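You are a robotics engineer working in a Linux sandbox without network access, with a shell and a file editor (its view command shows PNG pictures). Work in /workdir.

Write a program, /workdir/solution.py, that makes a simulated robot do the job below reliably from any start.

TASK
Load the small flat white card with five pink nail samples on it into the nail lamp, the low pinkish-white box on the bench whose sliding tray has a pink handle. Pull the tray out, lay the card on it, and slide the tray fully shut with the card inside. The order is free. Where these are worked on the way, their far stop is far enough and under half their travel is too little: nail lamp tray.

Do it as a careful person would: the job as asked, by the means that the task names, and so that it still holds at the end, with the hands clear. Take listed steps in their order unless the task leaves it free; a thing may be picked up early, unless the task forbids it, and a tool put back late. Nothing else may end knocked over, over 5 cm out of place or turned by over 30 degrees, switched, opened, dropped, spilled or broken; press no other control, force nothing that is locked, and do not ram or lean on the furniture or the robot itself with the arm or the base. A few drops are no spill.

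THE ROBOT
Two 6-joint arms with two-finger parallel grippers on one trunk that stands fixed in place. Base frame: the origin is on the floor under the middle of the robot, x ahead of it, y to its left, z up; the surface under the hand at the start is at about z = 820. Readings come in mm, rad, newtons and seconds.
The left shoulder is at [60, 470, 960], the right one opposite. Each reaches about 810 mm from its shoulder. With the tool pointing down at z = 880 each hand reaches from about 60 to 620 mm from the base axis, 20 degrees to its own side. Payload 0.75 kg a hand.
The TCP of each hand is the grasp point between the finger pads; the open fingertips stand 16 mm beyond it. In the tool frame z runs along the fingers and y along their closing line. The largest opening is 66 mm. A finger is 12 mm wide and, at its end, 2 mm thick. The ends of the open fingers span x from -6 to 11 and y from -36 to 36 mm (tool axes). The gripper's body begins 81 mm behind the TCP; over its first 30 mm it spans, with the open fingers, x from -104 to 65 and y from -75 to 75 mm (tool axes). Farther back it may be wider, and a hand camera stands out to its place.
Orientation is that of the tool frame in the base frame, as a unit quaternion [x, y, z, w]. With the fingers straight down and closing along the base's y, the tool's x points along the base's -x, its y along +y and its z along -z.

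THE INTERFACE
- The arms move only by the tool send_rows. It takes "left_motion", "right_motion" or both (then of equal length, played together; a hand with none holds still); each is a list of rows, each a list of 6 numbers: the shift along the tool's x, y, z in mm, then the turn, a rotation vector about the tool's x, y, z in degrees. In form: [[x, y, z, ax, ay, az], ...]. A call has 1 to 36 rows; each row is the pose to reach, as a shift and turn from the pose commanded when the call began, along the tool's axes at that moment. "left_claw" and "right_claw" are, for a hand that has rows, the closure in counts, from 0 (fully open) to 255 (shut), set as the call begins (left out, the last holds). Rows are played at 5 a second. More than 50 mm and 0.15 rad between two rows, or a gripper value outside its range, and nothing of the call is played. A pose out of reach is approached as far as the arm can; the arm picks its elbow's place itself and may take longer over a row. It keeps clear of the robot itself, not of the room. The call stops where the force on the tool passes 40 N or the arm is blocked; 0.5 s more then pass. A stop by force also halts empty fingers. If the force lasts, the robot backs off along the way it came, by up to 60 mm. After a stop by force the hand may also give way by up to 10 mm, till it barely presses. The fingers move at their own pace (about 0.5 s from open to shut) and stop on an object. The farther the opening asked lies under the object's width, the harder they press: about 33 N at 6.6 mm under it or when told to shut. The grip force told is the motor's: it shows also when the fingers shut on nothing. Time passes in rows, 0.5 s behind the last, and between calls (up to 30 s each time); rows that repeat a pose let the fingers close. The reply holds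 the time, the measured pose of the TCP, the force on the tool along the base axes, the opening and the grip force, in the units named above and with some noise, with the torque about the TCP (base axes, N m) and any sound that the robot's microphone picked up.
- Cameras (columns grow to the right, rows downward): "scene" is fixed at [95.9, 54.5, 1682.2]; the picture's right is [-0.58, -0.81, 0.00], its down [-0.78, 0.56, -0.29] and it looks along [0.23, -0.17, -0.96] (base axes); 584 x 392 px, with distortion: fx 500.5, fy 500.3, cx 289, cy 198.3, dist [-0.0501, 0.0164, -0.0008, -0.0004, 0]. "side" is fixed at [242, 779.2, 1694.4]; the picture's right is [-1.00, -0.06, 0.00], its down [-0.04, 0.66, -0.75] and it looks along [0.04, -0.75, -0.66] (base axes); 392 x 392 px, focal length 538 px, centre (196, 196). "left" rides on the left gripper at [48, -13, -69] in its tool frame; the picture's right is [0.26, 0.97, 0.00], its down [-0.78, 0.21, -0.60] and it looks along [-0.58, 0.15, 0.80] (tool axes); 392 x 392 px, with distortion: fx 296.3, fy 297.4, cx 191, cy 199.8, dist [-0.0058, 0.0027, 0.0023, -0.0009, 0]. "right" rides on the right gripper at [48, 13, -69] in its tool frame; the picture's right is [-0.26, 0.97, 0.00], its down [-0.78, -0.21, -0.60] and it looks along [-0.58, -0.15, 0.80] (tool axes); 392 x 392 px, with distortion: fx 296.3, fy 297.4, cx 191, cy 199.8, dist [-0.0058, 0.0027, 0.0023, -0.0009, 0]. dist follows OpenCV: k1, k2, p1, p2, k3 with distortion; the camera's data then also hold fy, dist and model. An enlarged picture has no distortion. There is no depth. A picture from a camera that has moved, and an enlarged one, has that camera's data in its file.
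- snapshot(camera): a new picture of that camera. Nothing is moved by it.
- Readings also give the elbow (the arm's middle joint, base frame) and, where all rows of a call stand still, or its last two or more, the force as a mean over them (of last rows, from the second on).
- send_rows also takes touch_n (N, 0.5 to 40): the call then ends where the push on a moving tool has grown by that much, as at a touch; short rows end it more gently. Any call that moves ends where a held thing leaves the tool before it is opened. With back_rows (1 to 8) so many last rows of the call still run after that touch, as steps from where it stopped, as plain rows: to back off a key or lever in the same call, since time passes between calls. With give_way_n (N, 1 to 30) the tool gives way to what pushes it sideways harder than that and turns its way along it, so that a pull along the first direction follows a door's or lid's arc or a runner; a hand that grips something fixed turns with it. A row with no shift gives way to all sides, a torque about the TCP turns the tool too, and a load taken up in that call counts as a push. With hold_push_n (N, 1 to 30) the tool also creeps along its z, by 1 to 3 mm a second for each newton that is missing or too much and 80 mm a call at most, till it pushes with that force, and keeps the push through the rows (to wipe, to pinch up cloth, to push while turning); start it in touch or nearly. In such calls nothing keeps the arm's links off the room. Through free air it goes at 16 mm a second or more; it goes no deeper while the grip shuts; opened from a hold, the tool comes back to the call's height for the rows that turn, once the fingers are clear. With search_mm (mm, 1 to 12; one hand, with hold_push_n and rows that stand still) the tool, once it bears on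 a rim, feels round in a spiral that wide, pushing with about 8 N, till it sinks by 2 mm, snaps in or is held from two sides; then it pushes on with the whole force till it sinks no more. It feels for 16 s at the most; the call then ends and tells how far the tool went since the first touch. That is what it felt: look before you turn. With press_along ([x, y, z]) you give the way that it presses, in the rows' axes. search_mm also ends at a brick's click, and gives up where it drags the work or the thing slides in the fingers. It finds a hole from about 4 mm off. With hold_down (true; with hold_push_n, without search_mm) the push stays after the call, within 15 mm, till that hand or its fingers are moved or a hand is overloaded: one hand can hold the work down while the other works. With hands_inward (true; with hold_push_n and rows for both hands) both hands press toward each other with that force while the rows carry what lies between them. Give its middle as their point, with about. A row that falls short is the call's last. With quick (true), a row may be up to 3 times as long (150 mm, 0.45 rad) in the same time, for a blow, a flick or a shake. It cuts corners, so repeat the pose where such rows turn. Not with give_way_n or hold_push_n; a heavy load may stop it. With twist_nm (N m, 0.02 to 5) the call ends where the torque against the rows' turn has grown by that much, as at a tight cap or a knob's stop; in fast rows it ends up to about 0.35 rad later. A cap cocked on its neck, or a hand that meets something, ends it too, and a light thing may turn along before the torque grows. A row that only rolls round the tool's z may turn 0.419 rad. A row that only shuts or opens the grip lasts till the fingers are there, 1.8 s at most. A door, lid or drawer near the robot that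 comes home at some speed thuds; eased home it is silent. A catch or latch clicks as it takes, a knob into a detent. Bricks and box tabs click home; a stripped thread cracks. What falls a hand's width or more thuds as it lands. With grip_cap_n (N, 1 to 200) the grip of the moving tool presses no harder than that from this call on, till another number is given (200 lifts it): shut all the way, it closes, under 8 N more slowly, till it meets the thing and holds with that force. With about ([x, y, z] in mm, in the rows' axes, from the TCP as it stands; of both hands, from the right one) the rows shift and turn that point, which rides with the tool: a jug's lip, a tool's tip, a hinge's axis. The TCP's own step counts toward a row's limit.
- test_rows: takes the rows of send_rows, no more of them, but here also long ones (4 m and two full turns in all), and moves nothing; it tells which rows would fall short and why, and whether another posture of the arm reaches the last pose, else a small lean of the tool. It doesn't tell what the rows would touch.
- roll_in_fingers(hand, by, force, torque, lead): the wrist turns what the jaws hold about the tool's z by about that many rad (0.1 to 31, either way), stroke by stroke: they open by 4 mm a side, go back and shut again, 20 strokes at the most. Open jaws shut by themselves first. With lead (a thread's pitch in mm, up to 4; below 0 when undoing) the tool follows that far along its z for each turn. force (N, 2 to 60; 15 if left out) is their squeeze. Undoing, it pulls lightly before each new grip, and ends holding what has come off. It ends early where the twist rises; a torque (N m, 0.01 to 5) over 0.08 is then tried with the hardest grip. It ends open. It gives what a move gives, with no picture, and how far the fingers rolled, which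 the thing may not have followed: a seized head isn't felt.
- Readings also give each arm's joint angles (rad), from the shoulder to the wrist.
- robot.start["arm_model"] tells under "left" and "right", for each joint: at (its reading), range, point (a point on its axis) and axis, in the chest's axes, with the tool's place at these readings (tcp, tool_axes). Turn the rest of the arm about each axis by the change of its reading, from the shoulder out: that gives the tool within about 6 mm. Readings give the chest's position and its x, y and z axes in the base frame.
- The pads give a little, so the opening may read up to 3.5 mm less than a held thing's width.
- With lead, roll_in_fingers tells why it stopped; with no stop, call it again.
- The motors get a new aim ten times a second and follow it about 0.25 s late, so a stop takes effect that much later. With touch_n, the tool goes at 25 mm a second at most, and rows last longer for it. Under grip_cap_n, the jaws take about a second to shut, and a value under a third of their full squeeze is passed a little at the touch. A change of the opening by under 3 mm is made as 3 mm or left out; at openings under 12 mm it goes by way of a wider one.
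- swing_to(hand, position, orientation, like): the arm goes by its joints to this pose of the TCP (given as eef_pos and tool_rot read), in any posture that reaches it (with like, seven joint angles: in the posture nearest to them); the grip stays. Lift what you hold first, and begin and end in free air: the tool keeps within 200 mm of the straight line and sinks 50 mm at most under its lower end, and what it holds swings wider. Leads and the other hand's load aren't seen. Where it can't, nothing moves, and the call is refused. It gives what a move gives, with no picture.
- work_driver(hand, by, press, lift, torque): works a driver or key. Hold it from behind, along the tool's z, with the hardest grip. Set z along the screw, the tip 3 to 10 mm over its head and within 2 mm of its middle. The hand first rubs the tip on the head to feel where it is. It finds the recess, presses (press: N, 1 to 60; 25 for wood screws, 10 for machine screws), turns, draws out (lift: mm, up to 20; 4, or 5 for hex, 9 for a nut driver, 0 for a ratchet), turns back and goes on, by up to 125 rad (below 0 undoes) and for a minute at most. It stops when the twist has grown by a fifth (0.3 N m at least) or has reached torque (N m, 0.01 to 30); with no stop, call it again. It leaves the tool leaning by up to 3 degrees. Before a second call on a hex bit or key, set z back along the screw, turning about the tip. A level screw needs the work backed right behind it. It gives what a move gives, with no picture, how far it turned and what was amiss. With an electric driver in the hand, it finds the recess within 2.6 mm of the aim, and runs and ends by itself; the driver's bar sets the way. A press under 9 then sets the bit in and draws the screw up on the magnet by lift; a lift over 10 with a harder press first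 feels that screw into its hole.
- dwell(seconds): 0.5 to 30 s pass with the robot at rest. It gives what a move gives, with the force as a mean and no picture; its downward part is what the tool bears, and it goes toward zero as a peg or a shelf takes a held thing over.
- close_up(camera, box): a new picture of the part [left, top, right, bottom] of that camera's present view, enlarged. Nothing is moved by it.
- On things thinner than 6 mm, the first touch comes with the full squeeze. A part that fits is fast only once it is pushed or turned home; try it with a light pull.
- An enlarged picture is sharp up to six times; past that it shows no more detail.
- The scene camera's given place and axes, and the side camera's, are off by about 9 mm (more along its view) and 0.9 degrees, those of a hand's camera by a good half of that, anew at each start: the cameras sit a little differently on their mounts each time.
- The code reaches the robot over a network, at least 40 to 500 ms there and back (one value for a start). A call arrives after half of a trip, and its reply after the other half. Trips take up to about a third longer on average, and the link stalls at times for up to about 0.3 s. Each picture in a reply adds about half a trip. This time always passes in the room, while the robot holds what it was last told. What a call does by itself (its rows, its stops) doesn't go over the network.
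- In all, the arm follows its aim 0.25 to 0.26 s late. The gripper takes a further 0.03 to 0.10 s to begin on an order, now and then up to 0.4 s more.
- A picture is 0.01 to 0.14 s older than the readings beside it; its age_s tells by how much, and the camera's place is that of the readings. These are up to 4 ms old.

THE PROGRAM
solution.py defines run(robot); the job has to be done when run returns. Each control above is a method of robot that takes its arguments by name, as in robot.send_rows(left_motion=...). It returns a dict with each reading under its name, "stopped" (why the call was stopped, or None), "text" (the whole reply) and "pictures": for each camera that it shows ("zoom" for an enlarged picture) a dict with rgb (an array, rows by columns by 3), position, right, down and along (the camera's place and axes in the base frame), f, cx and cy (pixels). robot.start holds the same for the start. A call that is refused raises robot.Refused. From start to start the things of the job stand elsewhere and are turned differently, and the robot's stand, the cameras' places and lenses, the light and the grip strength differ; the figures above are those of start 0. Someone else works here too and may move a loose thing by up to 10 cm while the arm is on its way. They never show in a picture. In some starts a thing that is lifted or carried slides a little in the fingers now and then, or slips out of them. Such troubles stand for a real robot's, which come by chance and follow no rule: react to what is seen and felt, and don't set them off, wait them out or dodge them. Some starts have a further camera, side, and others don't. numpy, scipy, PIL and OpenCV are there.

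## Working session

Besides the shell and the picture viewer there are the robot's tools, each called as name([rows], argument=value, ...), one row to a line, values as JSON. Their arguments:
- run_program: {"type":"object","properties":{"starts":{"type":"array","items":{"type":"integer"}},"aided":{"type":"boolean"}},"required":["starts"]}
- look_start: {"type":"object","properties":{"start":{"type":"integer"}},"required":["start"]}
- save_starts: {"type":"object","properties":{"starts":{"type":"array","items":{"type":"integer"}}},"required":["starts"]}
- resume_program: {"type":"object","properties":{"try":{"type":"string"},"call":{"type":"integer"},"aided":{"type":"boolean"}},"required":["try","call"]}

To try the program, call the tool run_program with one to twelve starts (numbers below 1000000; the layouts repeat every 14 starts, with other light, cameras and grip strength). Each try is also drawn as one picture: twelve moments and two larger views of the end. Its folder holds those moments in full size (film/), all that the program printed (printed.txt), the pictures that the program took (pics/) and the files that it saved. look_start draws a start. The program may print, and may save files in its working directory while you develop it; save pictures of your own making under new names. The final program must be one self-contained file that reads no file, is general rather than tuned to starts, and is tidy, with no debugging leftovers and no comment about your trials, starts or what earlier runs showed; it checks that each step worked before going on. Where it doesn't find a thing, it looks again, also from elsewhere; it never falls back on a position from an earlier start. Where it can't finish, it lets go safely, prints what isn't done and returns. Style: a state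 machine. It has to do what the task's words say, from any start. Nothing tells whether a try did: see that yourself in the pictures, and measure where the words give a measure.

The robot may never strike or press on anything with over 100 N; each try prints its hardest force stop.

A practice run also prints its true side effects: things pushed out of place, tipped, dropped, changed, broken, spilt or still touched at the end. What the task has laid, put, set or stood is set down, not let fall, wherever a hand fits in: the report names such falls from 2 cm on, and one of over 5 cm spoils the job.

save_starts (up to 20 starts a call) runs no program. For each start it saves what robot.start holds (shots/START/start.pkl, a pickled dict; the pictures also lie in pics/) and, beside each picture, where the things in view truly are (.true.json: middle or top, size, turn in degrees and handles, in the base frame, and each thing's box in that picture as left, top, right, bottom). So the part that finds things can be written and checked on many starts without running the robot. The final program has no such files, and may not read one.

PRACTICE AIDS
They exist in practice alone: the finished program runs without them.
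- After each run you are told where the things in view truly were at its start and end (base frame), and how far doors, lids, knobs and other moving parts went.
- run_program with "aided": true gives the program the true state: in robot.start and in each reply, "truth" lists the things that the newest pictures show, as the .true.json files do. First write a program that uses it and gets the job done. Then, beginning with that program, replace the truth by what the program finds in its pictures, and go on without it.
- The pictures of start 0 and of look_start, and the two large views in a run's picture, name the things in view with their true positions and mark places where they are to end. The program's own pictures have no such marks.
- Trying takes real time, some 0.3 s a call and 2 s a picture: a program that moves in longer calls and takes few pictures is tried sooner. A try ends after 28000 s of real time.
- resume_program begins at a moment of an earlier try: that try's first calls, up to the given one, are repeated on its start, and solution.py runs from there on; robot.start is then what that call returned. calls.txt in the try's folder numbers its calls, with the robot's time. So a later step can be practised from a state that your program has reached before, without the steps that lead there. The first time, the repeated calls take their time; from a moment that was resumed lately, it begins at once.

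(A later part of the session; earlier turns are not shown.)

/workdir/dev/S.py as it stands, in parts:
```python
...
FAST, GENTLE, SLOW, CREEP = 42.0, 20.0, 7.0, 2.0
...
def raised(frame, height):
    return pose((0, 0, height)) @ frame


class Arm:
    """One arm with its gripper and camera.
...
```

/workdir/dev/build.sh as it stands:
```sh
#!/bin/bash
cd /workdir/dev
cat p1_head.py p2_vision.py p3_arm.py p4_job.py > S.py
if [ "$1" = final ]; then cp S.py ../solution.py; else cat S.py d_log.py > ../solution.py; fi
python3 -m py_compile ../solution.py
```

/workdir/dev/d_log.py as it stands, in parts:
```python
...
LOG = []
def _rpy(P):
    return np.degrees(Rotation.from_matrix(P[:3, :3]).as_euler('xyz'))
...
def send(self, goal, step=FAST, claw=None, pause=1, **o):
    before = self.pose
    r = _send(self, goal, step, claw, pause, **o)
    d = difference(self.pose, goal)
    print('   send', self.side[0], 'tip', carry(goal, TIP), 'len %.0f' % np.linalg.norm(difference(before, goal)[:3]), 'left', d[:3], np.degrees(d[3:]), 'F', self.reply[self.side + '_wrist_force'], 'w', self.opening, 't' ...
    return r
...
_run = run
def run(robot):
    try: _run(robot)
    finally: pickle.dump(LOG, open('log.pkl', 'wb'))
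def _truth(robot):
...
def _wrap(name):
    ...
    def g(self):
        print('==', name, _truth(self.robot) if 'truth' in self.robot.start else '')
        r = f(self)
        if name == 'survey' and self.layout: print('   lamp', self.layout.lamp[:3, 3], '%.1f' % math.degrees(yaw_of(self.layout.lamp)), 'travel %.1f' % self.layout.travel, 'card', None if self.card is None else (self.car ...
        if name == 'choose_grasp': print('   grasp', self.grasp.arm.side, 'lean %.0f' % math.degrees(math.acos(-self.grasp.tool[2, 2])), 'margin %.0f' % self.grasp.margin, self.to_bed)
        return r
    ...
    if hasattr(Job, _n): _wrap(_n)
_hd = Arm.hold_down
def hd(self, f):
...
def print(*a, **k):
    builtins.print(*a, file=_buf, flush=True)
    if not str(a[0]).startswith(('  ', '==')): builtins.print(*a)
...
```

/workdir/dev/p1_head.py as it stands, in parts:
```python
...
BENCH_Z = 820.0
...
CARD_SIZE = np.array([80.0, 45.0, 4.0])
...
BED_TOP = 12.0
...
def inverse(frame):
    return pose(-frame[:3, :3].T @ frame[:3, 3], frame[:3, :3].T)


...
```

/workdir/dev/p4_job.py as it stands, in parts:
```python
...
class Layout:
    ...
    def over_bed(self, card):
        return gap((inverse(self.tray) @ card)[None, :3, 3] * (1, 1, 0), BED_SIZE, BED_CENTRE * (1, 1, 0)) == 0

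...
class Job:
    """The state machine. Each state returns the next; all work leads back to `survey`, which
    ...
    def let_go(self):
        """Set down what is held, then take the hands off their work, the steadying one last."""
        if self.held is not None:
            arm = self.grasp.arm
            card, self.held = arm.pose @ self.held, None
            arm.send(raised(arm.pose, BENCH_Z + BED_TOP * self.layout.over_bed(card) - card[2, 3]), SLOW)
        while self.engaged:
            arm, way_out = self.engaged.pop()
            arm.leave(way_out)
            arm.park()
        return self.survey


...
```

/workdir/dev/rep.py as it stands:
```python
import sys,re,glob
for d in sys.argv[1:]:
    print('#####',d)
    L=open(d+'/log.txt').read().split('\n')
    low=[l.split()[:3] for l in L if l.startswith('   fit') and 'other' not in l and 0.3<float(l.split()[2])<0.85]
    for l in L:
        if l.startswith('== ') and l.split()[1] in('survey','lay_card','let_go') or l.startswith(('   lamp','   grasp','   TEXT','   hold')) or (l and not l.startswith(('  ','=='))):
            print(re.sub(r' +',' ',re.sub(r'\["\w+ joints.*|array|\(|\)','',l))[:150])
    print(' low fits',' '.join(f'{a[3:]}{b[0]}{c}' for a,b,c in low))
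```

```bash
cd /workdir/dev; python3 rep.py ../runs/010_start{1,8,11}; grep -n -B12 -A12 "was stopped" ../runs/010_start8/log.txt | sed -e 's/  */ /g' | cut -c1-220;  grep -n -B12 -A3 "does not see" ../runs/010_start11/log.txt | sed -e 's/  */ /g' | cut -c1-220
```

```text
##### ../runs/010_start1
== survey lamp [570.0, 100.0, 864.0] -90.0 tilt 0 | tray 0.0 | card [425.0, -180.0, 823.0] -127.0 tilt 0
 lamp [485.9 95.3 820. ] 0.8 travel 0.0 card [ 433. , -189.9, 820. ], 54 False
 grasp right lean 35 margin 23 True
 hold r moved [ 4. 5.5 -9.7] tip [591.9 34.3 913.3] [0.0, -1.5, 14.9] None 
== let_go lamp [570.0, 100.0, 864.0] -90.0 tilt 0 | tray 115.0 | card [425.0, -180.0, 823.0] -127.0 tilt 0
== survey tray 115.0 | card [425.0, -180.0, 823.0] -127.0 tilt 0
 lamp [485.3 94.8 820. ] 1.0 travel 114.6 card [ 433. , -189.9, 820. ], 54 False
 grasp right lean 30 margin 23 True
== lay_card lamp [569.0, 100.0, 864.0] -90.0 tilt 0 | tray 115.0 | card [437.0, 92.0, 849.0] -137.0 tilt 3
== let_go lamp [569.0, 100.0, 864.0] -90.0 tilt 0 | tray 115.0 | card [438.0, 96.0, 836.0] -138.0 tilt 2
== survey tray 115.0 | card [438.0, 96.0, 835.0] -138.0 tilt 0
 lamp [485.3 94.8 820. ] 1.0 travel 114.5 card [441.9, 89.2, 832. ], 44 True
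 hold r moved [ 3.6 5.2 -12.3] tip [590.8 33.8 911.5] [0.9, 1.1, 14.2] None 
== let_go lamp [576.0, 100.0, 864.0] -91.0 tilt 0 | tray -0.0 | card [559.0, 97.0, 835.0] -139.0 tilt 0
== survey tray 0.0 | card [560.0, 97.0, 835.0] -139.0 tilt 0
Done: the card is in the lamp and the tray is shut.
 lamp [492.2 97.9 820. ] -0.7 travel 0.1 card None True
 low fits #26C0.78
##### ../runs/010_start8
== survey lamp [570.0, 50.0, 864.0] -90.0 tilt 0 | tray 0.0 | card [391.0, -3.0, 823.0] 179.0 tilt 0
 lamp [473.6 52.2 820. ] -1.1 travel 0.0 card [383.2, 1. , 820. ], -1 False
 grasp right lean 15 margin 57 False
== lay_card lamp [570.0, 50.0, 864.0] -90.0 tilt 0 | tray 0.0 | card [378.0, -142.0, 858.0] -135.0 tilt 1
== let_go lamp [570.0, 50.0, 864.0] -90.0 tilt 0 | tray 0.0 | card [377.0, -139.0, 828.0] -135.0 tilt 1
== survey tray 0.0 | card [377.0, -139.0, 823.0] -135.0 tilt 0
 lamp [473.4 52.2 820. ] -1.0 travel -0.3 card [ 367.3, -132.9, 820. ], 45 False
 grasp right lean 20 margin 32 True
 hold r moved [ 2.5 3.2 -12.7] tip [576.2 -14.1 911.8] [16.5, 11.4, 17.2] None 
== let_go lamp [572.0, 56.0, 864.0] -90.0 tilt 0 | tray 114.3 | card [377.0, -139.0, 823.0] -135.0 tilt 0
== survey tray 114.4 | card [377.0, -139.0, 823.0] -135.0 tilt 0
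 lamp [474.4 56.8 820. ] -1.3 travel 113.6 card [ 367.3, -132.9, 820. ], 45 False
 grasp right lean 20 margin 27 True
pick_card: the right arm was stopped
== let_go lamp [571.0, 54.0, 864.0] -90.0 tilt 0 | tray 114.4 | card [372.0, -143.0, 823.0] -135.0 tilt 0
== survey tray 114.4 | card [370.0, -144.0, 823.0] -135.0 tilt 0
 lamp [474.3 57. 820. ] -1.4 travel 113.4 card [ 360.4, -138.3, 820. ], 45 False
 grasp right lean 20 margin 27 True
== lay_card lamp [571.0, 54.0, 864.0] -90.0 tilt 0 | tray 114.4 | card [442.0, 47.0, 845.0] -149.0 tilt 3
== let_go lamp [571.0, 54.0, 864.0] -90.0 tilt 0 | tray 114.4 | card [441.0, 47.0, 835.0] -149.0 tilt 0
== survey tray 114.4 | card [441.0, 47.0, 835.0] -149.0 tilt 0
 lamp [474.4 57.1 820. ] -1.5 travel 113.3 card [432.9, 50.2, 832. ], 30 True
 hold r moved [ 6. 3.8 -10. ] tip [579.5 -9.2 912.2] [10.5, 8.0, 15.8] None 
 TEXT heard: thud
== let_go lamp [580.0, 59.0, 864.0] -90.0 tilt 0 | tray -0.0 | card [563.0, 52.0, 835.0] -149.0 tilt 0
== survey tray 0.0 | card [560.0, 49.0, 835.0] -150.0 tilt 0
Done: the card is in the lamp and the tray is shut.
 lamp [480.9 60. 820. ] -2.3 travel -0.1 card None True
 low fits #1H0.84 #12H0.82 #46C0.82 #56H0.82
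##### ../runs/010_start11
== survey lamp [620.0, 50.0, 864.0] -90.0 tilt 0 | tray 0.0 | card [421.0, -39.0, 823.0] 44.0 tilt 0
 lamp [532.2 47.9 820. ] 0.1 travel 0.0 card [422.2, -41.8, 820. ], 45 False
 grasp right lean 15 margin 93 False
== lay_card lamp [620.0, 50.0, 864.0] -90.0 tilt 0 | tray 0.0 | card [440.0, -161.0, 851.0] 36.0 tilt 4
== let_go lamp [620.0, 50.0, 864.0] -90.0 tilt 0 | tray 0.0 | card [443.0, -159.0, 826.0] 36.0 tilt 4
== survey tray 0.0 | card [443.0, -159.0, 823.0] 36.0 tilt 0
 lamp [532.1 48. 820. ] 0.0 travel -0.1 card [ 445. , -162.1, 820. ], 37 False
 grasp right lean 30 margin 30 True
 hold r moved [ 7.1 2.8 -9.4] tip [640.1 -17.3 912.4] [5.5, 6.7, 15.3] None 
== let_go lamp [617.0, 51.0, 864.0] -90.0 tilt 0 | tray 112.9 | card [443.0, -159.0, 823.0] 36.0 tilt 0
== survey tray 113.1 | card [443.0, -159.0, 823.0] 36.0 tilt 0
 lamp [528.2 46.3 820. ] 0.8 travel 112.6 card [ 445. , -162.1, 820. ], 37 False
 grasp right lean 25 margin 26 True
approach_card: the right hand's camera does not see the card
== let_go lamp [616.0, 50.0, 864.0] -89.0 tilt 0 | tray 113.1 | card [355.0, -160.0, 823.0] 37.0 tilt 0
== survey lamp [616.0, 50.0, 864.0] -89.0 tilt 0 | tray 113.1 | card [355.0, -160.0, 823.0] 37.0 tilt 0
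 lamp [528.3 46.6 820. ] 0.6 travel 112.5 card [ 357. , -163.5, 820. ], 37 False
 grasp right lean 25 margin 26 True
== lay_card lamp [616.0, 50.0, 864.0] -89.0 tilt 0 | tray 113.1 | card [485.0, 40.0, 849.0] 39.0 tilt 2
== let_go lamp [617.0, 50.0, 864.0] -90.0 tilt 0 | tray 113.1 | card [486.0, 42.0, 835.0] 39.0 tilt 1
== survey tray 113.0 | card [490.0, 37.0, 835.0] 40.0 tilt 0
 lamp [531.7 43.5 820. ] 2.2 travel 111.3 card [490.4, 34.5, 832. ], 40 True
 hold r moved [ 5.7 3. -7.4] tip [640.8 -17.5 912.7] [-0.6, -0.6, 15.3] None 
== let_go lamp [626.0, 50.0, 864.0] -90.0 tilt 0 | tray -0.0 | card [608.0, 43.0, 835.0] 38.0 tilt 0
== survey tray 0.0 | card [608.0, 43.0, 835.0] 38.0 tilt 0
Done: the card is in the lamp and the tray is shut.
 lamp [538.5 46.9 820. ] 0.4 travel 0.3 card None True
 low fits #1H0.82 #12H0.82 #32C0.58 #45C0.82 #50L0.76 #56H0.82
126- error r [-14.5 9.8 1.4] [ 0.8 -1.1 -0.7]
127- send r tip [ 347.8 -151.9 860.6] len 33 left [2.1 0.9 1.3] [ 0.3 -0.1 0.3] F [-9.2, -9.0, 1.8] w 66.0 t 137.4 
128- fit#31 CARD_PARTS 1.00 [ 365.4 -134.7 820.4] [ 0. 0.2 44.8] moved [ 0.1 -0.3 0.4]
129- error r [-14.5 9.8 0.9] [ 0.9 -1.2 -0.7]
130- send r tip [ 356.9 -143.2 840.7] len 23 left [ 2. -0.2 1.1] [-0. 0. 0.2] F [-10.8, -8.6, 2.4] w 66.0 t 138.7 
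131- fit#32 CARD_PARTS 1.00 [ 365.4 -134.5 820.1] [-0. 0. 44.7] moved [-0.1 0.2 0.1]
132- error r [-14.5 9.8 0.8] [ 0.9 -1.2 -0.7]
133-== pick_card lamp [571.0, 54.0, 864.0] -90.0 tilt 0 | tray 114.4 | card [377.0, -139.0, 823.0] -135.0 tilt 0
134- send r tip [ 365.4 -134.5 819.2] len 24 left [-0.3 -0.5 -3. ] [-0. 0. 0.1] F [-9.4, -8.5, 4.0] w 66.0 t 140.7 
135- grip r (255, 10.0) 44.6 7.8
136- fit#33 CARD_PARTS 0.96 [ 366.1 -134.9 820.4] [-0.2 0.2 44.6] moved [-2.2 -2.2 -0.2]
137- send r tip [ 365.4 -134.5 851.7] len 30 left [ 3.6 -0.2 4. ] [ 0.6 -0.7 0.2] F [2.6, 3.8, 1.6] w 28.2 t 146.5 stopped in row 7 (right hand): the held thing left the tool; the commanded pose is now the measured one 
138:pick_card: the right arm was stopped
139-== let_go lamp [571.0, 54.0, 864.0] -90.0 tilt 0 | tray 114.4 | card [372.0, -143.0, 823.0] -135.0 tilt 0
140- send r tip [ 361.6 -134.4 821.9] len 26 left [-2.1 -1.7 -5.1] [-0.5 0.7 -0. ] F [3.9, 2.4, 14.1] w 0.0 t 148.4 
141- send r tip [ 363.9 -132.6 852. ] len 25 left [ 2.5 2.5 11.6] [ 1. -1.2 -0. ] F [-2.2, -1.7, -9.4] w 0.0 t 150.2 
142- send r tip [ 363.9 -132.6 852. ] len 12 left [-0.1 1.1 -0.8] [0.2 0.1 0. ] F [2.1, 0.9, -7.3] w 0.0 t 151.3 
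143- send r tip [ 353. -144.3 952.3] len 101 left [ 1.2 0.1 -0.5] [0.1 0. 0. ] F [-0.1, -0.8, -9.6] w 0.0 t 153.5 
144- send r tip [ 199.9 -510. 1064.9] len 405 left [-2. 4.8 6.4] [-1.7 -0.3 0.2] F [0.8, 0.5, -9.4] w 0.0 t 156.5 
145- grip r (0,) 66.0 0.1
146-== survey tray 114.4 | card [370.0, -144.0, 823.0] -135.0 tilt 0
147- fit#34 LAMP_PARTS 1.00 [479.6 57.9 808.1] [-0. 0. -1.4] moved [ 8.6 2.9 -11.9]
148- fit#35 HANDLE_PARTS 0.93 [363.2 59.5 808.2] [ 0. 0.2 -1.4] moved [-1.5 -1.1 0. ]
149- fit#36 CARD_PARTS 0.99 [ 363.9 -140.2 808.7] [ 0. 0. 44.7] moved [ 3.9 -1.7 -11.3]
150- lamp [474.3 57. 820. ] -1.4 travel 113.4 card (array([ 360.4, -138.3, 820. ]), 45) False
120- send r tip [379.3 16.2 938.2] len 42 left [-0.6 0.8 10.9] [ 0.6 -0.6 -0.2] F [0.4, -0.3, -8.4] w 65.9 t 129.1 
121- send r tip [379.3 16.2 938.2] len 11 left [ 0.6 -0.5 -0. ] [ 0.3 -0. -0.1] F [1.4, 0.7, -7.1] w 65.9 t 130.1 
122-== approach_card lamp [616.0, 50.0, 864.0] -89.0 tilt 0 | tray 113.1 | card [443.0, -159.0, 823.0] 36.0 tilt 0
123- send r tip [ 382.7 -208.6 923.8] len 226 left [ 1. -0.4 -3.9] [-1.1 0.2 -0. ] F [9.6, 9.8, -1.7] w 65.9 t 132.5 
124- fit#29 CARD_PARTS 1.00 [ 444.1 -164.7 823.9] [-1.5 -0.7 37.7] moved [-1. -2.5 3.9]
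125- error r [ -0.2 -13. -0.2] [ 3.1 3.9 -1.7]
126- send r tip [ 404.2 -191.6 883.1] len 51 left [-0.5 0.3 -2.4] [-0.3 0.2 0.3] F [-7.0, -8.1, 2.2] w 65.9 t 137.2 
127- fit#30 CARD_PARTS 1.00 [ 439.6 -160.3 821.6] [ 0.4 0.1 38.3] moved [-1.5 2.8 1.6]
128- error r [ -0.2 -13. -1.8] [ 2.9 3.6 -1.7]
129- send r tip [ 418. -178. 858.7] len 32 left [-0.5 1.1 0.1] [ 0.2 0.2 -0.2] F [-10.7, -7.2, 2.6] w 65.9 t 138.6 
130- fit#31 CARD_PARTS 0.00 [ 440. -160.7 820. ] [ 0. 0. 38.3] moved [0. 0. 0.]
131- fit#32 CARD_PARTS 0.58 [ 409.3 -144.5 820.4] [ 0.6 0.4 38.5] moved [-30.6 16.2 0.4]
132:approach_card: the right hand's camera does not see the card
133-== let_go lamp [616.0, 50.0, 864.0] -89.0 tilt 0 | tray 113.1 | card [355.0, -160.0, 823.0] 37.0 tilt 0
134-== survey lamp [616.0, 50.0, 864.0] -89.0 tilt 0 | tray 113.1 | card [355.0, -160.0, 823.0] 37.0 tilt 0
135- send r tip [ 402.8 -190. 950.8] len 94 left [0.6 1.1 4.8] [ 0.1 -0.6 0.1] F [2.1, 0.8, -9.5] w 65.9 t 142.6 
```

```bash
cd /workdir/dev; for s in 8 11; do echo "#### $s"; awk '/== lay_card/{n++} n==2' ../runs/010_start$s/log.txt | grep -v "error\|fit#" | sed -e 's/  */ /g' | cut -c1-170 | awk '/== steady/{s=1} /== push/{s=0} !s' | head -34; done
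```

```text
#### 8
== lay_card lamp [571.0, 54.0, 864.0] -90.0 tilt 0 | tray 114.4 | card [442.0, 47.0, 845.0] -149.0 tilt 3
 send r tip [430.5 50.4 835.7] len 14 left [ 0.8 -2.5 -4. ] [-0.3 0.6 -0.1] F [18.8, 26.9, 4.6] w 44.3 t 196.9 
== let_go lamp [571.0, 54.0, 864.0] -90.0 tilt 0 | tray 114.4 | card [441.0, 47.0, 835.0] -149.0 tilt 0
 grip r (0,) 66.0 0.0
 send r tip [429.4 53.3 864.7] len 25 left [-0.8 0.5 1.3] [ 0.3 -0.2 0. ] F [-11.2, -17.1, -6.0] w 66.0 t 201.6 
 send r tip [416.7 44.9 952.2] len 90 left [-0.8 3.7 22.9] [ 1.5 -1.3 0.1] F [-4.6, -7.4, -8.2] w 66.0 t 203.6 
 send r tip [ 199.9 -510. 1064.9] len 602 left [6.6 5.9 1.1] [-3. 1.9 0.2] F [0.9, 1.8, -8.5] w 66.0 t 207.5 
== survey tray 114.4 | card [441.0, 47.0, 835.0] -149.0 tilt 0
 lamp [474.4 57.1 820. ] -1.5 travel 113.3 card (array([432.9, 50.2, 832. ]), 30) True
== push_tray lamp [576.0, 58.0, 864.0] -89.0 tilt 0 | tray 114.4 | card [445.0, 49.0, 835.0] -148.0 tilt 0
 send l tip [327.2 61.1 866.4] len 31 left [ 2.3 -0.7 1. ] [ 0.2 -0.3 -0. ] F [0.3, -2.1, 6.0] w 66.0 t 239.3 
 grip l (255,) 0.0 25.2
 send l tip [347.6 60.5 842.1] len 31 left [ 1.5 1.4 -2.4] [ 0.1 -0.2 0. ] F [-6.6, 12.4, 3.7] w 0.0 t 243.6 
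 send l tip [347.6 60.5 842.1] len 3 left [-0.5 -1.6 0.4] [-0.1 0.2 0.2] F [-0.1, -3.2, 5.3] w 0.0 t 244.6 
 send l tip [454.8 57.6 842.1] len 107 left [ 5.2 5.8 -0.2] [ 0.2 -0.6 0.7] F [-14.8, 15.4, 1.5] w 0.0 t 248.8 
 send l tip [454.8 57.6 842.1] len 8 left [ 1.7 -1.1 3.4] [-0.2 -0.3 -0.2] F [3.7, -13.3, -1.1] w 0.0 t 249.9 
 TEXT heard: thud
 send l tip [470.8 57.2 842.1] len 18 left [-0.3 1.3 -0.2] [-0.1 -0.1 -0.3] F [-17.3, 15.8, 1.1] w 0.0 t 252.9 
== let_go lamp [580.0, 59.0, 864.0] -90.0 tilt 0 | tray -0.0 | card [563.0, 52.0, 835.0] -149.0 tilt 0
 send l tip [451. 56.5 871. ] len 35 left [-5.7 -5.3 8.3] [-0.6 0. -0.4] F [12.1, -15.7, -5.2] w 0.0 t 255.4 
 send l tip [451. 56.5 871. ] len 11 left [ 0.1 -0.6 -2.1] [ 0.1 0.1 -0.1] F [7.7, -9.8, -5.9] w 0.0 t 256.8 
 send l tip [425.1 57.6 946.9] len 78 left [-1.2 -0.8 0.3] [-0.4 0.4 0.4] F [2.6, -0.6, -8.2] w 0.0 t 258.5 
 send l tip [ 199.9 510. 1064.9] len 525 left [ 3. -4.8 5. ] [ 2.4 -0.5 -0.1] F [1.7, -1.6, -8.5] w 0.0 t 262.2 
 grip l (0,) 66.0 0.0
 send r tip [579.5 -9.2 942.2] len 30 left [-0.9 0.2 29.6] [ 0.5 -0.6 0.3] F [-14.9, -11.7, 5.4] w 0.0 t 266.4 
 send r tip [579.5 -9.2 942.2] len 30 left [ 2.1 2.2 16.7] [ 1.4 -1.9 0.2] F [-17.3, -14.1, -6.6] w 0.0 t 268.4 
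 send r tip [579.5 -9.2 942.2] len 17 left [ 0.6 -0.3 15.8] [ 0.8 -1.2 -0.3] F [29.2, 22.4, 2.9] w 0.0 t 269.8 
 send r tip [557.6 -27.8 961.3] len 45 left [ 0.2 -0.9 0.1] [0.1 0. 0.1] F [25.6, 21.1, 2.6] w 0.0 t 271.2 
 send r tip [ 199.9 -510. 1064.9] len 605 left [ 4.6 3.8 -1.8] [-1.7 2.5 -0.1] F [7.3, -1.1, 2.3] w 0.0 t 275.1 
 grip r (0,) 65.7 0.0
== survey tray 0.0 | card [560.0, 49.0, 835.0] -150.0 tilt 0
Done: the card is in the lamp and the tray is shut.
 lamp [480.9 60. 820. ] -2.3 travel -0.1 card None True
#### 11
== lay_card lamp [616.0, 50.0, 864.0] -89.0 tilt 0 | tray 113.1 | card [485.0, 40.0, 849.0] 39.0 tilt 2
 send r tip [485.5 39.1 834.1] len 18 left [-2.2 -0.2 -2.8] [0. 0.4 0. ] F [10.2, 12.8, 10.8] w 44.3 t 181.1 
== let_go lamp [617.0, 50.0, 864.0] -90.0 tilt 0 | tray 113.1 | card [486.0, 42.0, 835.0] 39.0 tilt 1
 grip r (0,) 65.6 0.0
 send r tip [485.2 43. 862.5] len 25 left [ 1.7 3. 13.1] [ 1.3 -1.2 0.1] F [-2.3, -3.3, -6.4] w 65.9 t 185.2 
 send r tip [485.2 43. 862.5] len 14 left [-1.4 1.4 6.7] [ 0.3 -0. -0.1] F [20.1, 29.2, -1.7] w 65.9 t 186.4 
 send r tip [471.2 29.7 950.6] len 97 left [-2. 2. -3.9] [-0.3 -0.1 0.3] F [10.5, 13.7, -1.7] w 65.9 t 188.4 
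 send r tip [ 200. -510. 1065.] len 619 left [6. 5.1 2.3] [-2.1 1.5 -0.1] F [3.4, 0.6, -8.2] w 65.9 t 192.4 
== survey tray 113.0 | card [490.0, 37.0, 835.0] 40.0 tilt 0
 lamp [531.7 43.5 820. ] 2.2 travel 111.3 card (array([490.4, 34.5, 832. ]), 40) True
== push_tray lamp [620.0, 49.0, 864.0] -88.0 tilt 0 | tray 113.0 | card [490.0, 37.0, 835.0] 40.0 tilt 0
 send l tip [386.5 38.1 866.4] len 34 left [-0.2 -0.1 -0.1] [ 0. -0.1 0. ] F [-8.9, 14.5, 1.9] w 65.9 t 227.4 
 grip l (255,) 0.0 26.1
 send l tip [406.9 38.9 842.1] len 31 left [-0. -0.2 0.2] [ 0. -0.3 0.2] F [-8.1, 13.9, 2.7] w 0.0 t 231.7 
 send l tip [512.1 42.8 842.1] len 105 left [6.9 6.5 2.8] [-0. -0.7 0.6] F [-19.9, 18.4, 0.2] w 0.0 t 235.9 
 send l tip [512.1 42.8 842.1] len 10 left [ 1.1 -1. 4.5] [-0.6 -0.2 -0.2] F [9.1, -17.6, -1.5] w 0.0 t 237.1 
 send l tip [528.1 43.4 842.1] len 18 left [-0.1 0.6 -4.8] [0.4 0.2 0.1] F [-21.7, 19.3, 0.3] w 0.0 t 239.9 
 send l tip [528.1 43.4 842.1] len 5 left [-0.2 0.2 -2.2] [ 0.2 0.1 -0. ] F [-16.9, 13.8, 2.1] w 0.0 t 241.3 
== let_go lamp [626.0, 50.0, 864.0] -90.0 tilt 0 | tray -0.0 | card [608.0, 43.0, 835.0] 38.0 tilt 0
 send l tip [508.3 42.4 873. ] len 35 left [-5.2 -6.2 12.3] [-1.1 -0.3 -0.4] F [18.1, -19.4, -4.7] w 0.0 t 243.7 
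 send l tip [508.3 42.4 873. ] len 15 left [ 0.9 -2.2 3.4] [-0.6 0. -0.3] F [6.2, -5.2, -7.2] w 0.0 t 245.1 
 send l tip [481.5 43.4 946.8] len 81 left [-1. 0.6 -5.3] [0.5 0.4 0.2] F [0.8, -0.1, -8.7] w 0.0 t 247.0 
 send l tip [ 200. 510. 1065.] len 544 left [ 4.6 -4.8 2.9] [ 2.3 1.3 -0.2] F [3.6, -0.8, -7.1] w 0.0 t 250.6 
 grip l (0,) 65.9 0.0
 send r tip [640.8 -17.5 942.7] len 30 left [ 1.3 3.2 24.7] [ 1.8 -1.8 -0. ] F [-13.2, -10.3, -4.6] w 0.0 t 254.8 
 send r tip [640.8 -17.5 942.7] len 25 left [-0.4 0. 16.7] [ 0.8 -1.1 -0.1] F [12.9, 9.4, -4.2] w 0.0 t 256.6 
 send r tip [640.8 -17.5 942.7] len 17 left [1.3 0.3 6. ] [ 0.3 -0.6 0. ] F [25.6, 20.3, -0.6] w 0.0 t 258.0 
 send r tip [611.4 -39.9 964.1] len 45 left [ 1. 0.5 -1.9] [-0.1 0.2 0. ] F [21.1, 16.2, -0.7] w 0.0 t 259.4 
 send r tip [ 200. -510. 1065.] len 627 left [4.2 2.5 1.2] [-1.9 2.3 -0. ] F [3.4, 1.2, -6.3] w 0.0 t 263.4 
 grip r (0,) 65.9 0.1
== survey tray 0.0 | card [608.0, 43.0, 835.0] 38.0 tilt 0
Done: the card is in the lamp and the tray is shut.
 lamp [538.5 46.9 820. ] 0.4 travel 0.3 card None True
```

```bash
cd /workdir/dev; python3 - <<'EOF'
p=open('p4_job.py').read()
p=p.replace('''        if self.held is not None:
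            arm = self.grasp.arm
            card, self.held = arm.pose @ self.held, None
            arm.send(raised(arm.pose, BENCH_Z + BED_TOP * self.layout.over_bed(card) - card[2, 3]), SLOW)
''','''        held, self.held = self.held, None
        if held is not None and abs(self.grasp.arm.opening - CARD_SIZE[1]) < 5:
            arm = self.grasp.arm
            card = arm.pose @ held
            arm.send(raised(arm.pose, BENCH_Z + BED_TOP * self.layout.over_bed(card) - card[2, 3]), SLOW)
''')
open('p4_job.py','w').write(p)
p=open('d_log.py').read()
p=p.replace('''    try: _run(robot)
    finally: pickle.dump(LOG, open('log.pkl', 'wb'))''','''    calls = []
    class Proxy:
        def __getattr__(self, k): return getattr(robot, k)
        def send_rows(self, **a):
            r = robot.send_rows(**a)
            calls.append((_STATE[0], a, {k: v for k, v in r.items() if k not in ('pictures', 'truth')}))
            return r
    try: _run(Proxy())
    finally:
        pickle.dump(LOG, open('log.pkl', 'wb')); pickle.dump((robot.start, calls), open('calls.pkl', 'wb'))
_STATE = ['']''')
p=p.replace("        r = f(self)\n        if name == 'survey'","        _STATE[0] = name\n        r = f(self)\n        if name == 'survey'")
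p=p.replace("_hd = Arm.hold_down","""_ch = Job.check_hold
def ch(self):
    _ch(self); H = inverse(self.grasp.tool @ self.held) ; print('   held off', H[:3, 3], _rpy(H), 'w', self.grasp.arm.opening)
Job.check_hold = ch
_hd = Arm.hold_down""")
open('d_log.py','w').write(p)
EOF
./build.sh
```

```text
(no output)
```

run_program(starts=[2,7,10,27], aided=true)

```text
start 2: the program ran to its end; ended at 250 s after 166 calls; force stops 2, the hardest at 40 N; side effects: none; picture: runs/011_start2/film.png
truly, at the start (base frame, mm): nail lamp tray middle [601.0, 0.0, 831.0], slid to 0.0 (shut 0.0, open 115.0); nail sample card middle [390.0, -181.0, 823.0], turned 175.0 degrees; nail lamp bed top [605.0, 0.0, 832.0], turned -90.0 degrees; squeegee middle [410.0, 210.0, 832.0], turned 90.0 degrees; glass cleaner spray middle [480.0, 375.0, 955.0], turned -30.0 degrees; folded glasses middle [600.0, 180.0, 841.0], turned -82.0 degrees; nail lamp start button middle [585.0, -50.0, 909.0], slid to -0.0 (shut 0.0, open 2.0); nail lamp middle [620.0, 0.0, 864.0], turned -90.0 degrees; tap aerator middle [600.0, 330.0, 827.0], turned -90.0 degrees; mouth guard middle [684.0, 293.0, 826.0], turned -60.0 degrees
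truly, at the end (base frame, mm): nail lamp tray middle [614.0, -8.0, 831.0], slid to 0.0 (shut 0.0, open 115.0); nail sample card middle [615.0, -12.0, 835.0], turned -143.0 degrees; glass cleaner spray trigger middle [448.0, 393.0, 1045.0], turned to -0.0 degrees (shut 0.0, open 20.0); glass cleaner spray middle [480.0, 375.0, 955.0], turned -30.0 degrees; squeegee middle [410.0, 210.0, 832.0], turned 90.0 degrees
truly, parts that move: nail lamp tray slides from 0 (shut) to 115 (open) mm: 0 at the start, 0 to 114.8 on the way, 0 at the end; nail lamp start button slides from 0 (shut) to 2 (open) mm: -0 at the start, -0 to -0 on the way, -0 at the end; ultrasonic cleaner start button slides from 0 (shut) to 2 (open) mm: -0 at the start, -0 to -0 on the way, -0 at the end; wax warmer dial turns from 0 (shut) to 160 (open) degrees: 0 at the start, 0 to 0 on the way, 0 at the end; ultrasonic cleaner lid turns from 0 (shut) to 100 (open) degrees: -0 at the start, -0 to -0 on the way, -0 at the end; battery tester test button slides from 0 (shut) to 2 (open) mm: -0 at the start, -0 to -0 on the way, -0 at the end; batteries drawer slides from 0 (shut) to 495 (open) mm: 0 at the start, 0 to 0 on the way, 0 at the end; wax warmer lid turns from 0 (shut) to 100 (open) degrees: -0 at the start, -0 to -0 on the way, -0 at the end
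steady_lamp: the left arm was stopped
Done: the card is in the lamp and the tray is shut.

start 7: the program ran to its end; ended at 247 s after 161 calls; force stops 0; side effects: none; picture: runs/011_start7/film.png
truly, at the start (base frame, mm): nail lamp tray middle [551.0, 50.0, 831.0], slid to 0.0 (shut 0.0, open 115.0); nail sample card middle [271.0, -170.0, 823.0], turned -146.0 degrees; squeegee middle [360.0, 260.0, 832.0], turned 90.0 degrees; nail lamp start button middle [535.0, 0.0, 909.0], slid to -0.0 (shut 0.0, open 2.0); nail lamp middle [570.0, 50.0, 864.0], turned -90.0 degrees; folded glasses middle [550.0, 230.0, 841.0], turned -82.0 degrees; glass cleaner spray middle [430.0, 425.0, 955.0], turned -30.0 degrees
truly, at the end (base frame, mm): nail lamp tray middle [561.0, 49.0, 831.0], slid to 0.0 (shut 0.0, open 115.0); nail sample card middle [564.0, 42.0, 835.0], turned -148.0 degrees; nail lamp bed top [565.0, 49.0, 832.0], turned -90.0 degrees; glass cleaner spray trigger middle [398.0, 443.0, 1045.0], turned to -0.0 degrees (shut 0.0, open 20.0); glass cleaner spray middle [430.0, 425.0, 955.0], turned -30.0 degrees; squeegee middle [360.0, 260.0, 832.0], turned 90.0 degrees; gel brush middle [360.0, -750.0, 825.0], turned 90.0 degrees; battery tester test button middle [545.0, -464.0, 839.0], slid to -0.0 (shut 0.0, open 2.0); battery tester middle [545.0, -407.0, 829.0], turned -90.0 degrees; electric toothbrush button middle [605.0, -550.0, 920.0], slid to -0.0 (shut 0.0, open 2.0); tap aerator middle [550.0, 380.0, 827.0], turned -90.0 degrees
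truly, parts that move: nail lamp tray slides from 0 (shut) to 115 (open) mm: 0 at the start, 0 to 115 on the way, 0 at the end; nail lamp start button slides from 0 (shut) to 2 (open) mm: -0 at the start, -0 to -0 on the way, -0 at the end; battery tester test button slides from 0 (shut) to 2 (open) mm: -0 at the start, -0 to -0 on the way, -0 at the end; electric toothbrush button slides from 0 (shut) to 2 (open) mm: -0 at the start, -0 to -0 on the way, -0 at the end; wax warmer dial turns from 0 (shut) to 160 (open) degrees: 0 at the start, 0 to 0 on the way, 0 at the end; wax warmer lid turns from 0 (shut) to 100 (open) degrees: -0 at the start, -0 to -0 on the way, -0 at the end; dental drawer slides from 0 (shut) to 495 (open) mm: 0 at the start, 0 to 0 on the way, 0 at the end; ultrasonic cleaner start button slides from 0 (shut) to 2 (open) mm: -0 at the start, -0 to -0 on the way, -0 at the end
approach_card: the right hand's camera does not see the card
Done: the card is in the lamp and the tray is shut.

start 10: the program ran to its end; ended at 286 s after 175 calls; force stops 0; side effects: none; picture: runs/011_start10/film.png
truly, at the start (base frame, mm): nail lamp tray middle [551.0, 50.0, 831.0], slid to 0.0 (shut 0.0, open 115.0); nail sample card middle [409.0, -92.0, 823.0], turned -35.0 degrees; nail lamp start button middle [535.0, 0.0, 909.0], slid to -0.0 (shut 0.0, open 2.0); squeegee middle [360.0, 260.0, 832.0], turned 90.0 degrees; glass cleaner spray trigger middle [398.0, 443.0, 1045.0], turned to -0.0 degrees (shut 0.0, open 20.0); nail lamp middle [570.0, 50.0, 864.0], turned -90.0 degrees; glass cleaner spray middle [430.0, 425.0, 955.0], turned -30.0 degrees; folded glasses middle [550.0, 230.0, 841.0], turned -82.0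 degrees; wax tablet middle [620.0, -220.0, 829.0], turned -90.0 degrees; wax tablet middle [620.0, -280.0, 829.0], turned -90.0 degrees; tap aerator middle [550.0, 380.0, 827.0], turned -90.0 degrees; wax warmer dial middle [703.0, -210.0, 860.0], turned to 0.0 degrees (shut 0.0, open 160.0); rechargeable battery middle [630.0, -360.0, 845.0], turned -90.0 degrees; nail lamp plug middle [728.0, -28.0, 836.0], turned 100.0 degrees; battery tester middle [545.0, -407.0, 829.0], turned -90.0 degrees; mouth guard middle [634.0, 343.0, 826.0], turned -60.0 degrees
truly, at the end (base frame, mm): nail lamp tray middle [562.0, 48.0, 831.0], slid to 0.0 (shut 0.0, open 115.0); nail sample card middle [567.0, 40.0, 835.0], turned 32.0 degrees; glass cleaner spray trigger middle [398.0, 443.0, 1045.0], turned to -0.0 degrees (shut 0.0, open 20.0); glass cleaner spray middle [430.0, 425.0, 955.0], turned -30.0 degrees; gel brush middle [360.0, -750.0, 825.0], turned 90.0 degrees; squeegee middle [360.0, 260.0, 832.0], turned 90.0 degrees; battery tester test button middle [545.0, -464.0, 839.0], slid to -0.0 (shut 0.0, open 2.0); battery tester middle [545.0, -407.0, 829.0], turned -90.0 degrees; electric toothbrush button middle [605.0, -550.0, 920.0], slid to -0.0 (shut 0.0, open 2.0)
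truly, parts that move: nail lamp tray slides from 0 (shut) to 115 (open) mm: 0 at the start, 0 to 115 on the way, 0 at the end; nail lamp start button slides from 0 (shut) to 2 (open) mm: -0 at the start, -0 to -0 on the way, -0 at the end; glass cleaner spray trigger turns from 0 (shut) to 20 (open) degrees: -0 at the start, -0 to -0 on the way, -0 at the end; wax warmer dial turns from 0 (shut) to 160 (open) degrees: 0 at the start, 0 to 0 on the way, 0 at the end; battery tester test button slides from 0 (shut) to 2 (open) mm: -0 at the start, -0 to -0 on the way, -0 at the end; wax warmer lid turns from 0 (shut) to 100 (open) degrees: -0 at the start, -0 to -0 on the way, -0 at the end; ultrasonic cleaner start button slides from 0 (shut) to 2 (open) mm: -0 at the start, -0 to -0 on the way, -0 at the end; electric toothbrush button slides from 0 (shut) to 2 (open) mm: -0 at the start, -0 to -0 on the way, -0 at the end
approach_card: the right hand's camera does not see the card
Done: the card is in the lamp and the tray is shut.

start 27: the program ran to its end; ended at 213 s after 146 calls; force stops 0; side effects: none; picture: runs/011_start27/film.png
truly, at the start (base frame, mm): nail lamp tray middle [601.0, 0.0, 831.0], slid to 0.0 (shut 0.0, open 115.0); nail sample card middle [538.0, -304.0, 823.0], turned -117.0 degrees; nail lamp bed top [605.0, 0.0, 832.0], turned -90.0 degrees; glass cleaner spray trigger middle [448.0, 393.0, 1045.0], turned to -0.0 degrees (shut 0.0, open 20.0); glass cleaner spray middle [480.0, 375.0, 955.0], turned -30.0 degrees; nail lamp start button middle [585.0, -50.0, 909.0], slid to -0.0 (shut 0.0, open 2.0); wax tablet middle [670.0, -270.0, 829.0], turned -90.0 degrees; battery tester middle [595.0,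 -457.0, 829.0], turned -90.0 degrees; wax tablet middle [670.0, -330.0, 829.0], turned -90.0 degrees; nail lamp middle [620.0, 0.0, 864.0], turned -90.0 degrees; battery tester test button middle [595.0, -514.0, 839.0], slid to -0.0 (shut 0.0, open 2.0)
truly, at the end (base frame, mm): nail lamp tray middle [610.0, -8.0, 831.0], slid to 0.0 (shut 0.0, open 115.0); nail sample card middle [639.0, -21.0, 835.0], turned -145.0 degrees; nail lamp bed top [614.0, -7.0, 832.0], turned -87.0 degrees; glass cleaner spray trigger middle [448.0, 393.0, 1045.0], turned to -0.0 degrees (shut 0.0, open 20.0); glass cleaner spray middle [480.0, 375.0, 955.0], turned -30.0 degrees; squeegee middle [410.0, 210.0, 832.0], turned 90.0 degrees
truly, parts that move: nail lamp tray slides from 0 (shut) to 115 (open) mm: 0 at the start, 0 to 115 on the way, 0 at the end; glass cleaner spray trigger turns from 0 (shut) to 20 (open) degrees: -0 at the start, -0 to -0 on the way, -0 at the end; nail lamp start button slides from 0 (shut) to 2 (open) mm: -0 at the start, -0 to -0 on the way, -0 at the end; battery tester test button slides from 0 (shut) to 2 (open) mm: -0 at the start, -0 to -0 on the way, -0 at the end; nails drawer slides from 0 (shut) to 495 (open) mm: 0 at the start, 0 to 0 on the way, 0 at the end; wax warmer dial turns from 0 (shut) to 160 (open) degrees: 0 at the start, 0 to 0 on the way, 0 at the end; ultrasonic cleaner lid turns from 0 (shut) to 100 (open) degrees: -0 at the start, -0 to -0 on the way, -0 at the end; dental drawer slides from 0 (shut) to 495 (open) mm: 0 at the start, 0 to 0 on the way, 0 at the end
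Done: the card is in the lamp and the tray is shut.
```

```bash
cd /workdir/dev; python3 rep.py ../runs/011_start{2,7,10,27} | grep -v "^ lamp\|== survey"; grep -n -B9 -A8 "was stopped" ../runs/011_start2/log.txt | sed -e 's/  */ /g' | cut -c1-260; grep -h "held off" ../runs/011*/log.txt; awk '/== lay_card/{n++} n==1' ../runs/011_start27/log.txt | sed -e 's/  */ /g' | cut -c1-170 | head -12
```

```text
##### ../runs/011_start2
 grasp right lean 20 margin 29 True
 hold l moved [ 6.5 -6.9 -14.5] tip [642.2 65.4 910.3] [7.3, -5.5, 14.3] None 
== let_go lamp [627.0, -5.0, 864.0] -90.0 tilt 0 | tray 114.6 | card [390.0, -181.0, 823.0] 175.0 tilt 0
 grasp right lean 20 margin 29 True
== lay_card lamp [624.0, -2.0, 864.0] -89.0 tilt 0 | tray 114.8 | card [490.0, -12.0, 847.0] -146.0 tilt 3
== let_go lamp [624.0, -2.0, 864.0] -89.0 tilt 0 | tray 114.8 | card [493.0, -9.0, 835.0] -146.0 tilt 1
steady_lamp: the left arm was stopped
== let_go lamp [627.0, -5.0, 864.0] -87.0 tilt 0 | tray 114.8 | card [496.0, -16.0, 835.0] -143.0 tilt 0
 hold l moved [ 4.6 -3.3 -8.5] tip [644.1 64.8 909.4] [16.3, -12.5, 18.4] None 
 TEXT heard: thud
== let_go lamp [634.0, -8.0, 864.0] -88.0 tilt 0 | tray -0.0 | card [617.0, -13.0, 835.0] -143.0 tilt 0
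Done: the card is in the lamp and the tray is shut.
 low fits #33C0.84
##### ../runs/011_start7
 grasp right lean 25 margin 33 True
 hold r moved [ 2.6 2.2 -9.3] tip [578.8 -1.1 912.3] [6.5, 6.1, 16.6] None 
== let_go lamp [573.0, 54.0, 864.0] -90.0 tilt 0 | tray 115.0 | card [271.0, -170.0, 823.0] -146.0 tilt 0
 grasp right lean 25 margin 30 True
approach_card: the right hand's camera does not see the card
== let_go lamp [572.0, 52.0, 864.0] -90.0 tilt 0 | tray 115.0 | card [352.0, -180.0, 823.0] -146.0 tilt 0
 grasp right lean 25 margin 30 True
== lay_card lamp [572.0, 52.0, 864.0] -90.0 tilt 0 | tray 115.0 | card [442.0, 43.0, 848.0] -148.0 tilt 2
== let_go lamp [572.0, 52.0, 864.0] -90.0 tilt 0 | tray 115.0 | card [442.0, 45.0, 835.0] -149.0 tilt 1
 hold r moved [ 3.4 1.1 -10.2] tip [586. -1. 911.9] [7.6, 8.2, 15.8] None 
== let_go lamp [582.0, 51.0, 864.0] -89.0 tilt 0 | tray -0.0 | card [565.0, 44.0, 835.0] -148.0 tilt 0
Done: the card is in the lamp and the tray is shut.
 low fits #1H0.80 #35C0.82 #45H0.82 #53C0.41
##### ../runs/011_start10
 grasp right lean 20 margin 38 True
 hold r moved [ 4.3 4.6 -14.3] tip [585.5 -25.6 910.2] [11.2, 9.7, 15.9] None 
== let_go lamp [575.0, 56.0, 864.0] -90.0 tilt 0 | tray 115.0 | card [409.0, -92.0, 823.0] -35.0 tilt 0
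 grasp right lean 20 margin 33 True
approach_card: the right hand's camera does not see the card
== let_go lamp [573.0, 53.0, 864.0] -91.0 tilt 0 | tray 115.0 | card [356.0, -100.0, 823.0] -35.0 tilt 0
 grasp right lean 20 margin 33 True
== lay_card lamp [573.0, 53.0, 864.0] -91.0 tilt 0 | tray 115.0 | card [446.0, 46.0, 853.0] 29.0 tilt 2
== let_go lamp [573.0, 53.0, 864.0] -91.0 tilt 0 | tray 114.9 | card [445.0, 46.0, 835.0] 29.0 tilt 1
 hold l moved [ 3.1 -2.1 -8.2] tip [590.4 103.8 909.7] [2.1, -0.8, 15.4] None 
== let_go lamp [583.0, 48.0, 864.0] -88.0 tilt 0 | tray -0.0 | card [568.0, 39.0, 835.0] 32.0 tilt 0
Done: the card is in the lamp and the tray is shut.
 low fits #1H0.83 #23C0.61 #36C0.80 #46H0.81 #54C0.32
##### ../runs/011_start27
 grasp right lean 20 margin 30 True
 hold l moved [ 5.3 -2.8 -7.9] tip [641.8 57.8 912. ] [14.6, -9.9, 16.1] None 
== let_go lamp [621.0, -3.0, 864.0] -90.0 tilt 0 | tray 115.0 | card [538.0, -304.0, 823.0] -117.0 tilt 0
 grasp right lean 20 margin 30 True
== lay_card lamp [621.0, -3.0, 864.0] -90.0 tilt 0 | tray 115.0 | card [489.0, -10.0, 851.0] -146.0 tilt 3
== let_go lamp [621.0, -3.0, 864.0] -90.0 tilt 0 | tray 115.0 | card [489.0, -8.0, 835.0] -146.0 tilt 1
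 hold l moved [ 3.2 -4.7 -9.8] tip [638.9 52.9 911.2] [11.0, -6.9, 16.2] None 
== let_go lamp [629.0, -7.0, 864.0] -88.0 tilt 0 | tray -0.0 | card [639.0, -21.0, 835.0] -145.0 tilt 0
Done: the card is in the lamp and the tray is shut.
 low fits #27C0.79
135- fit#37 LAMP_PARTS 0.96 [533.9 -12.9 829.7] [0.7 1.5 4.8] moved [-7.8 -8.2 9.7]
136- error l [ 5.7 11.4 -11.5] [-0.6 -1.5 -2. ]
137- send l tip [549.5 14.8 971.7] len 61 left [ 0.5 -0.1 -6.5] [ 0.2 0.4 -0.1] F [-20.5, 23.3, -7.6] w 65.7 t 150.5 
138- send l tip [549.5 14.8 971.7] len 7 left [-0.2 1. -0.1] [-0. 0.2 -0. ] F [1.4, -1.6, 5.2] w 65.7 t 151.5 
139- fit#38 LAMP_PARTS 0.99 [547.3 -4.4 814.6] [-0.5 -0.7 1.6] moved [ 5.6 0.3 -5.4]
140- error l [ 1.8 9.7 -5.9] [-0.2 -0.8 -0.8]
141- grip l (255,) 0.0 23.9
142- send l tip [638.3 68. 949.2] len 111 left [-0.4 2.1 -2.5] [ 0.3 -0.1 0.2] F [9.3, -7.4, 5.4] w 0.0 t 156.4 
143- send l tip [638.3 68. 921.2] len 31 left [-1.8 0.6 12.9] [-0.6 -0.8 0. ] F [21.3, -15.7, 4.9] w 0.0 t 157.9 stopped in row 3 (left hand): the force on the tool passed its limit at 40 N (the readings are from after the stop); the commanded pose is now the 
144:steady_lamp: the left arm was stopped
145-== let_go lamp [627.0, -5.0, 864.0] -87.0 tilt 0 | tray 114.8 | card [496.0, -16.0, 835.0] -143.0 tilt 0
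146- send l tip [639.9 67.6 938.2] len 30 left [ 0.8 -0.4 -1.6] [ 0.2 0.1 -0.1] F [-30.0, 21.4, -6.1] w 0.0 t 160.2 
147- send l tip [615.8 84.2 974.7] len 45 left [-14.3 9.6 39.2] [-1. -1.3 -0.1] F [-26.5, 20.0, -6.8] w 0.0 t 161.4 stopped in row 3 (left hand): the force on the tool passed its limit at 40 N (the readings are from after the stop); the commanded pose is now t
148- send l tip [ 200. 510.1 1065.1] len 621 left [-1.6 -1.2 2. ] [0.9 0.8 0.1] F [6.3, -1.1, -0.1] w 0.0 t 165.5 
149- grip l (0,) 65.9 0.0
150-== survey tray 114.8 | card [496.0, -16.0, 835.0] -143.0 tilt 0
151- fit#39 LAMP_PARTS 0.99 [543.3 -5. 816.2] [-0. 0. 2.7] moved [ 0.3 -3. -3.8]
152- fit#40 HANDLE_PARTS 1.00 [426.2 -11.1 816.3] [-0. 0.2 2.7] moved [-11.8 -1.1 0. ]
   held off [-0.4  0.1 -1.1] [ 0.3 -0.2  0.3] w 44.4
   held off [-0.4  0.2 -1.1] [ 0.4 -0.   0.5] w 44.4
   held off [-0.4  0.1 -1.2] [0.1 0.  0.2] w 44.4
   held off [-0.5  0.  -1. ] [-0.4 -0.1  0.1] w 44.4
   held off [ 1.3  0.1 -1.2] [ 0.2 -0.4  0.3] w 44.5
   held off [ 1.3  0.1 -1.2] [0.2 0.2 0.3] w 44.5
   held off [ 1.3  0.  -1.2] [0.1 0.2 0.2] w 44.5
   held off [ 1.3  0.  -1.2] [-0.1  0.1  0.1] w 44.5
   held off [ 1.3  0.1 -1. ] [ 0.1 -0.4 -0.1] w 44.5
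   held off [ 1.3  0.1 -1.1] [ 0.3  0.  -0. ] w 44.5
   held off [ 1.3  0.1 -1.1] [ 0.3 -0.   0. ] w 44.5
   held off [ 1.3  0.1 -1. ] [-0.3 -0.2 -0.1] w 44.5
   held off [ 2.3  0.1 -1.1] [ 0.2 -0.4  0.1] w 44.4
   held off [ 2.2  0.1 -1.1] [0.3 0.3 0.2] w 44.4
   held off [ 2.2  0.1 -1.1] [0.2 0.3 0.2] w 44.4
   held off [ 2.2  0.1 -1. ] [-0.1  0.3  0.1] w 44.4
== lay_card lamp [621.0, -3.0, 864.0] -90.0 tilt 0 | tray 115.0 | card [489.0, -10.0, 851.0] -146.0 tilt 3
 send r tip [493.2 -16.9 833.7] len 19 left [ 1.2 -2.5 -3.4] [-0.2 -0. -0. ] F [-0.7, 0.5, 6.5] w 44.5 t 118.1 
== let_go lamp [621.0, -3.0, 864.0] -90.0 tilt 0 | tray 115.0 | card [489.0, -8.0, 835.0] -146.0 tilt 1
 grip r (0,) 65.8 0.0
 send r tip [490.9 -12.6 862.5] len 25 left [ 0.8 3.8 14.6] [ 1.2 -0.9 0.5] F [-4.0, -3.4, -8.6] w 66.0 t 122.2 
 send r tip [490.9 -12.6 862.5] len 15 left [-1.9 0.3 2.2] [0.2 0.1 0.1] F [-0.5, -1.8, -8.7] w 66.0 t 123.7 
 send r tip [480.3 -21.9 952.3] len 93 left [2.2 0.9 0.7] [ 0. 0. -0.1] F [0.0, -1.1, -9.4] w 66.0 t 125.8 
 send r tip [ 200.1 -510. 1064.8] len 577 left [6.2 4.8 0.6] [-2.2 1.7 0.5] F [3.4, 0.8, -6.2] w 66.0 t 129.6 
== survey tray 114.6 | card [492.0, -13.0, 835.0] -145.0 tilt 0
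 fit#28 LAMP_PARTS 1.00 [540.8 -15.5 813.4] [-0. 0. 2.5] moved [ 0.8 -4.5 -6.6]
 fit#29 HANDLE_PARTS 1.00 [426. -20.6 813.4] [-0.1 0.3 2.5] moved [ 0.1 -0.1 0. ]
 fit#30 CARD_PARTS 1.00 [496.9 -20.4 828. ] [-0. -0. 35.2] moved [0.4 1.1 8. ]
```

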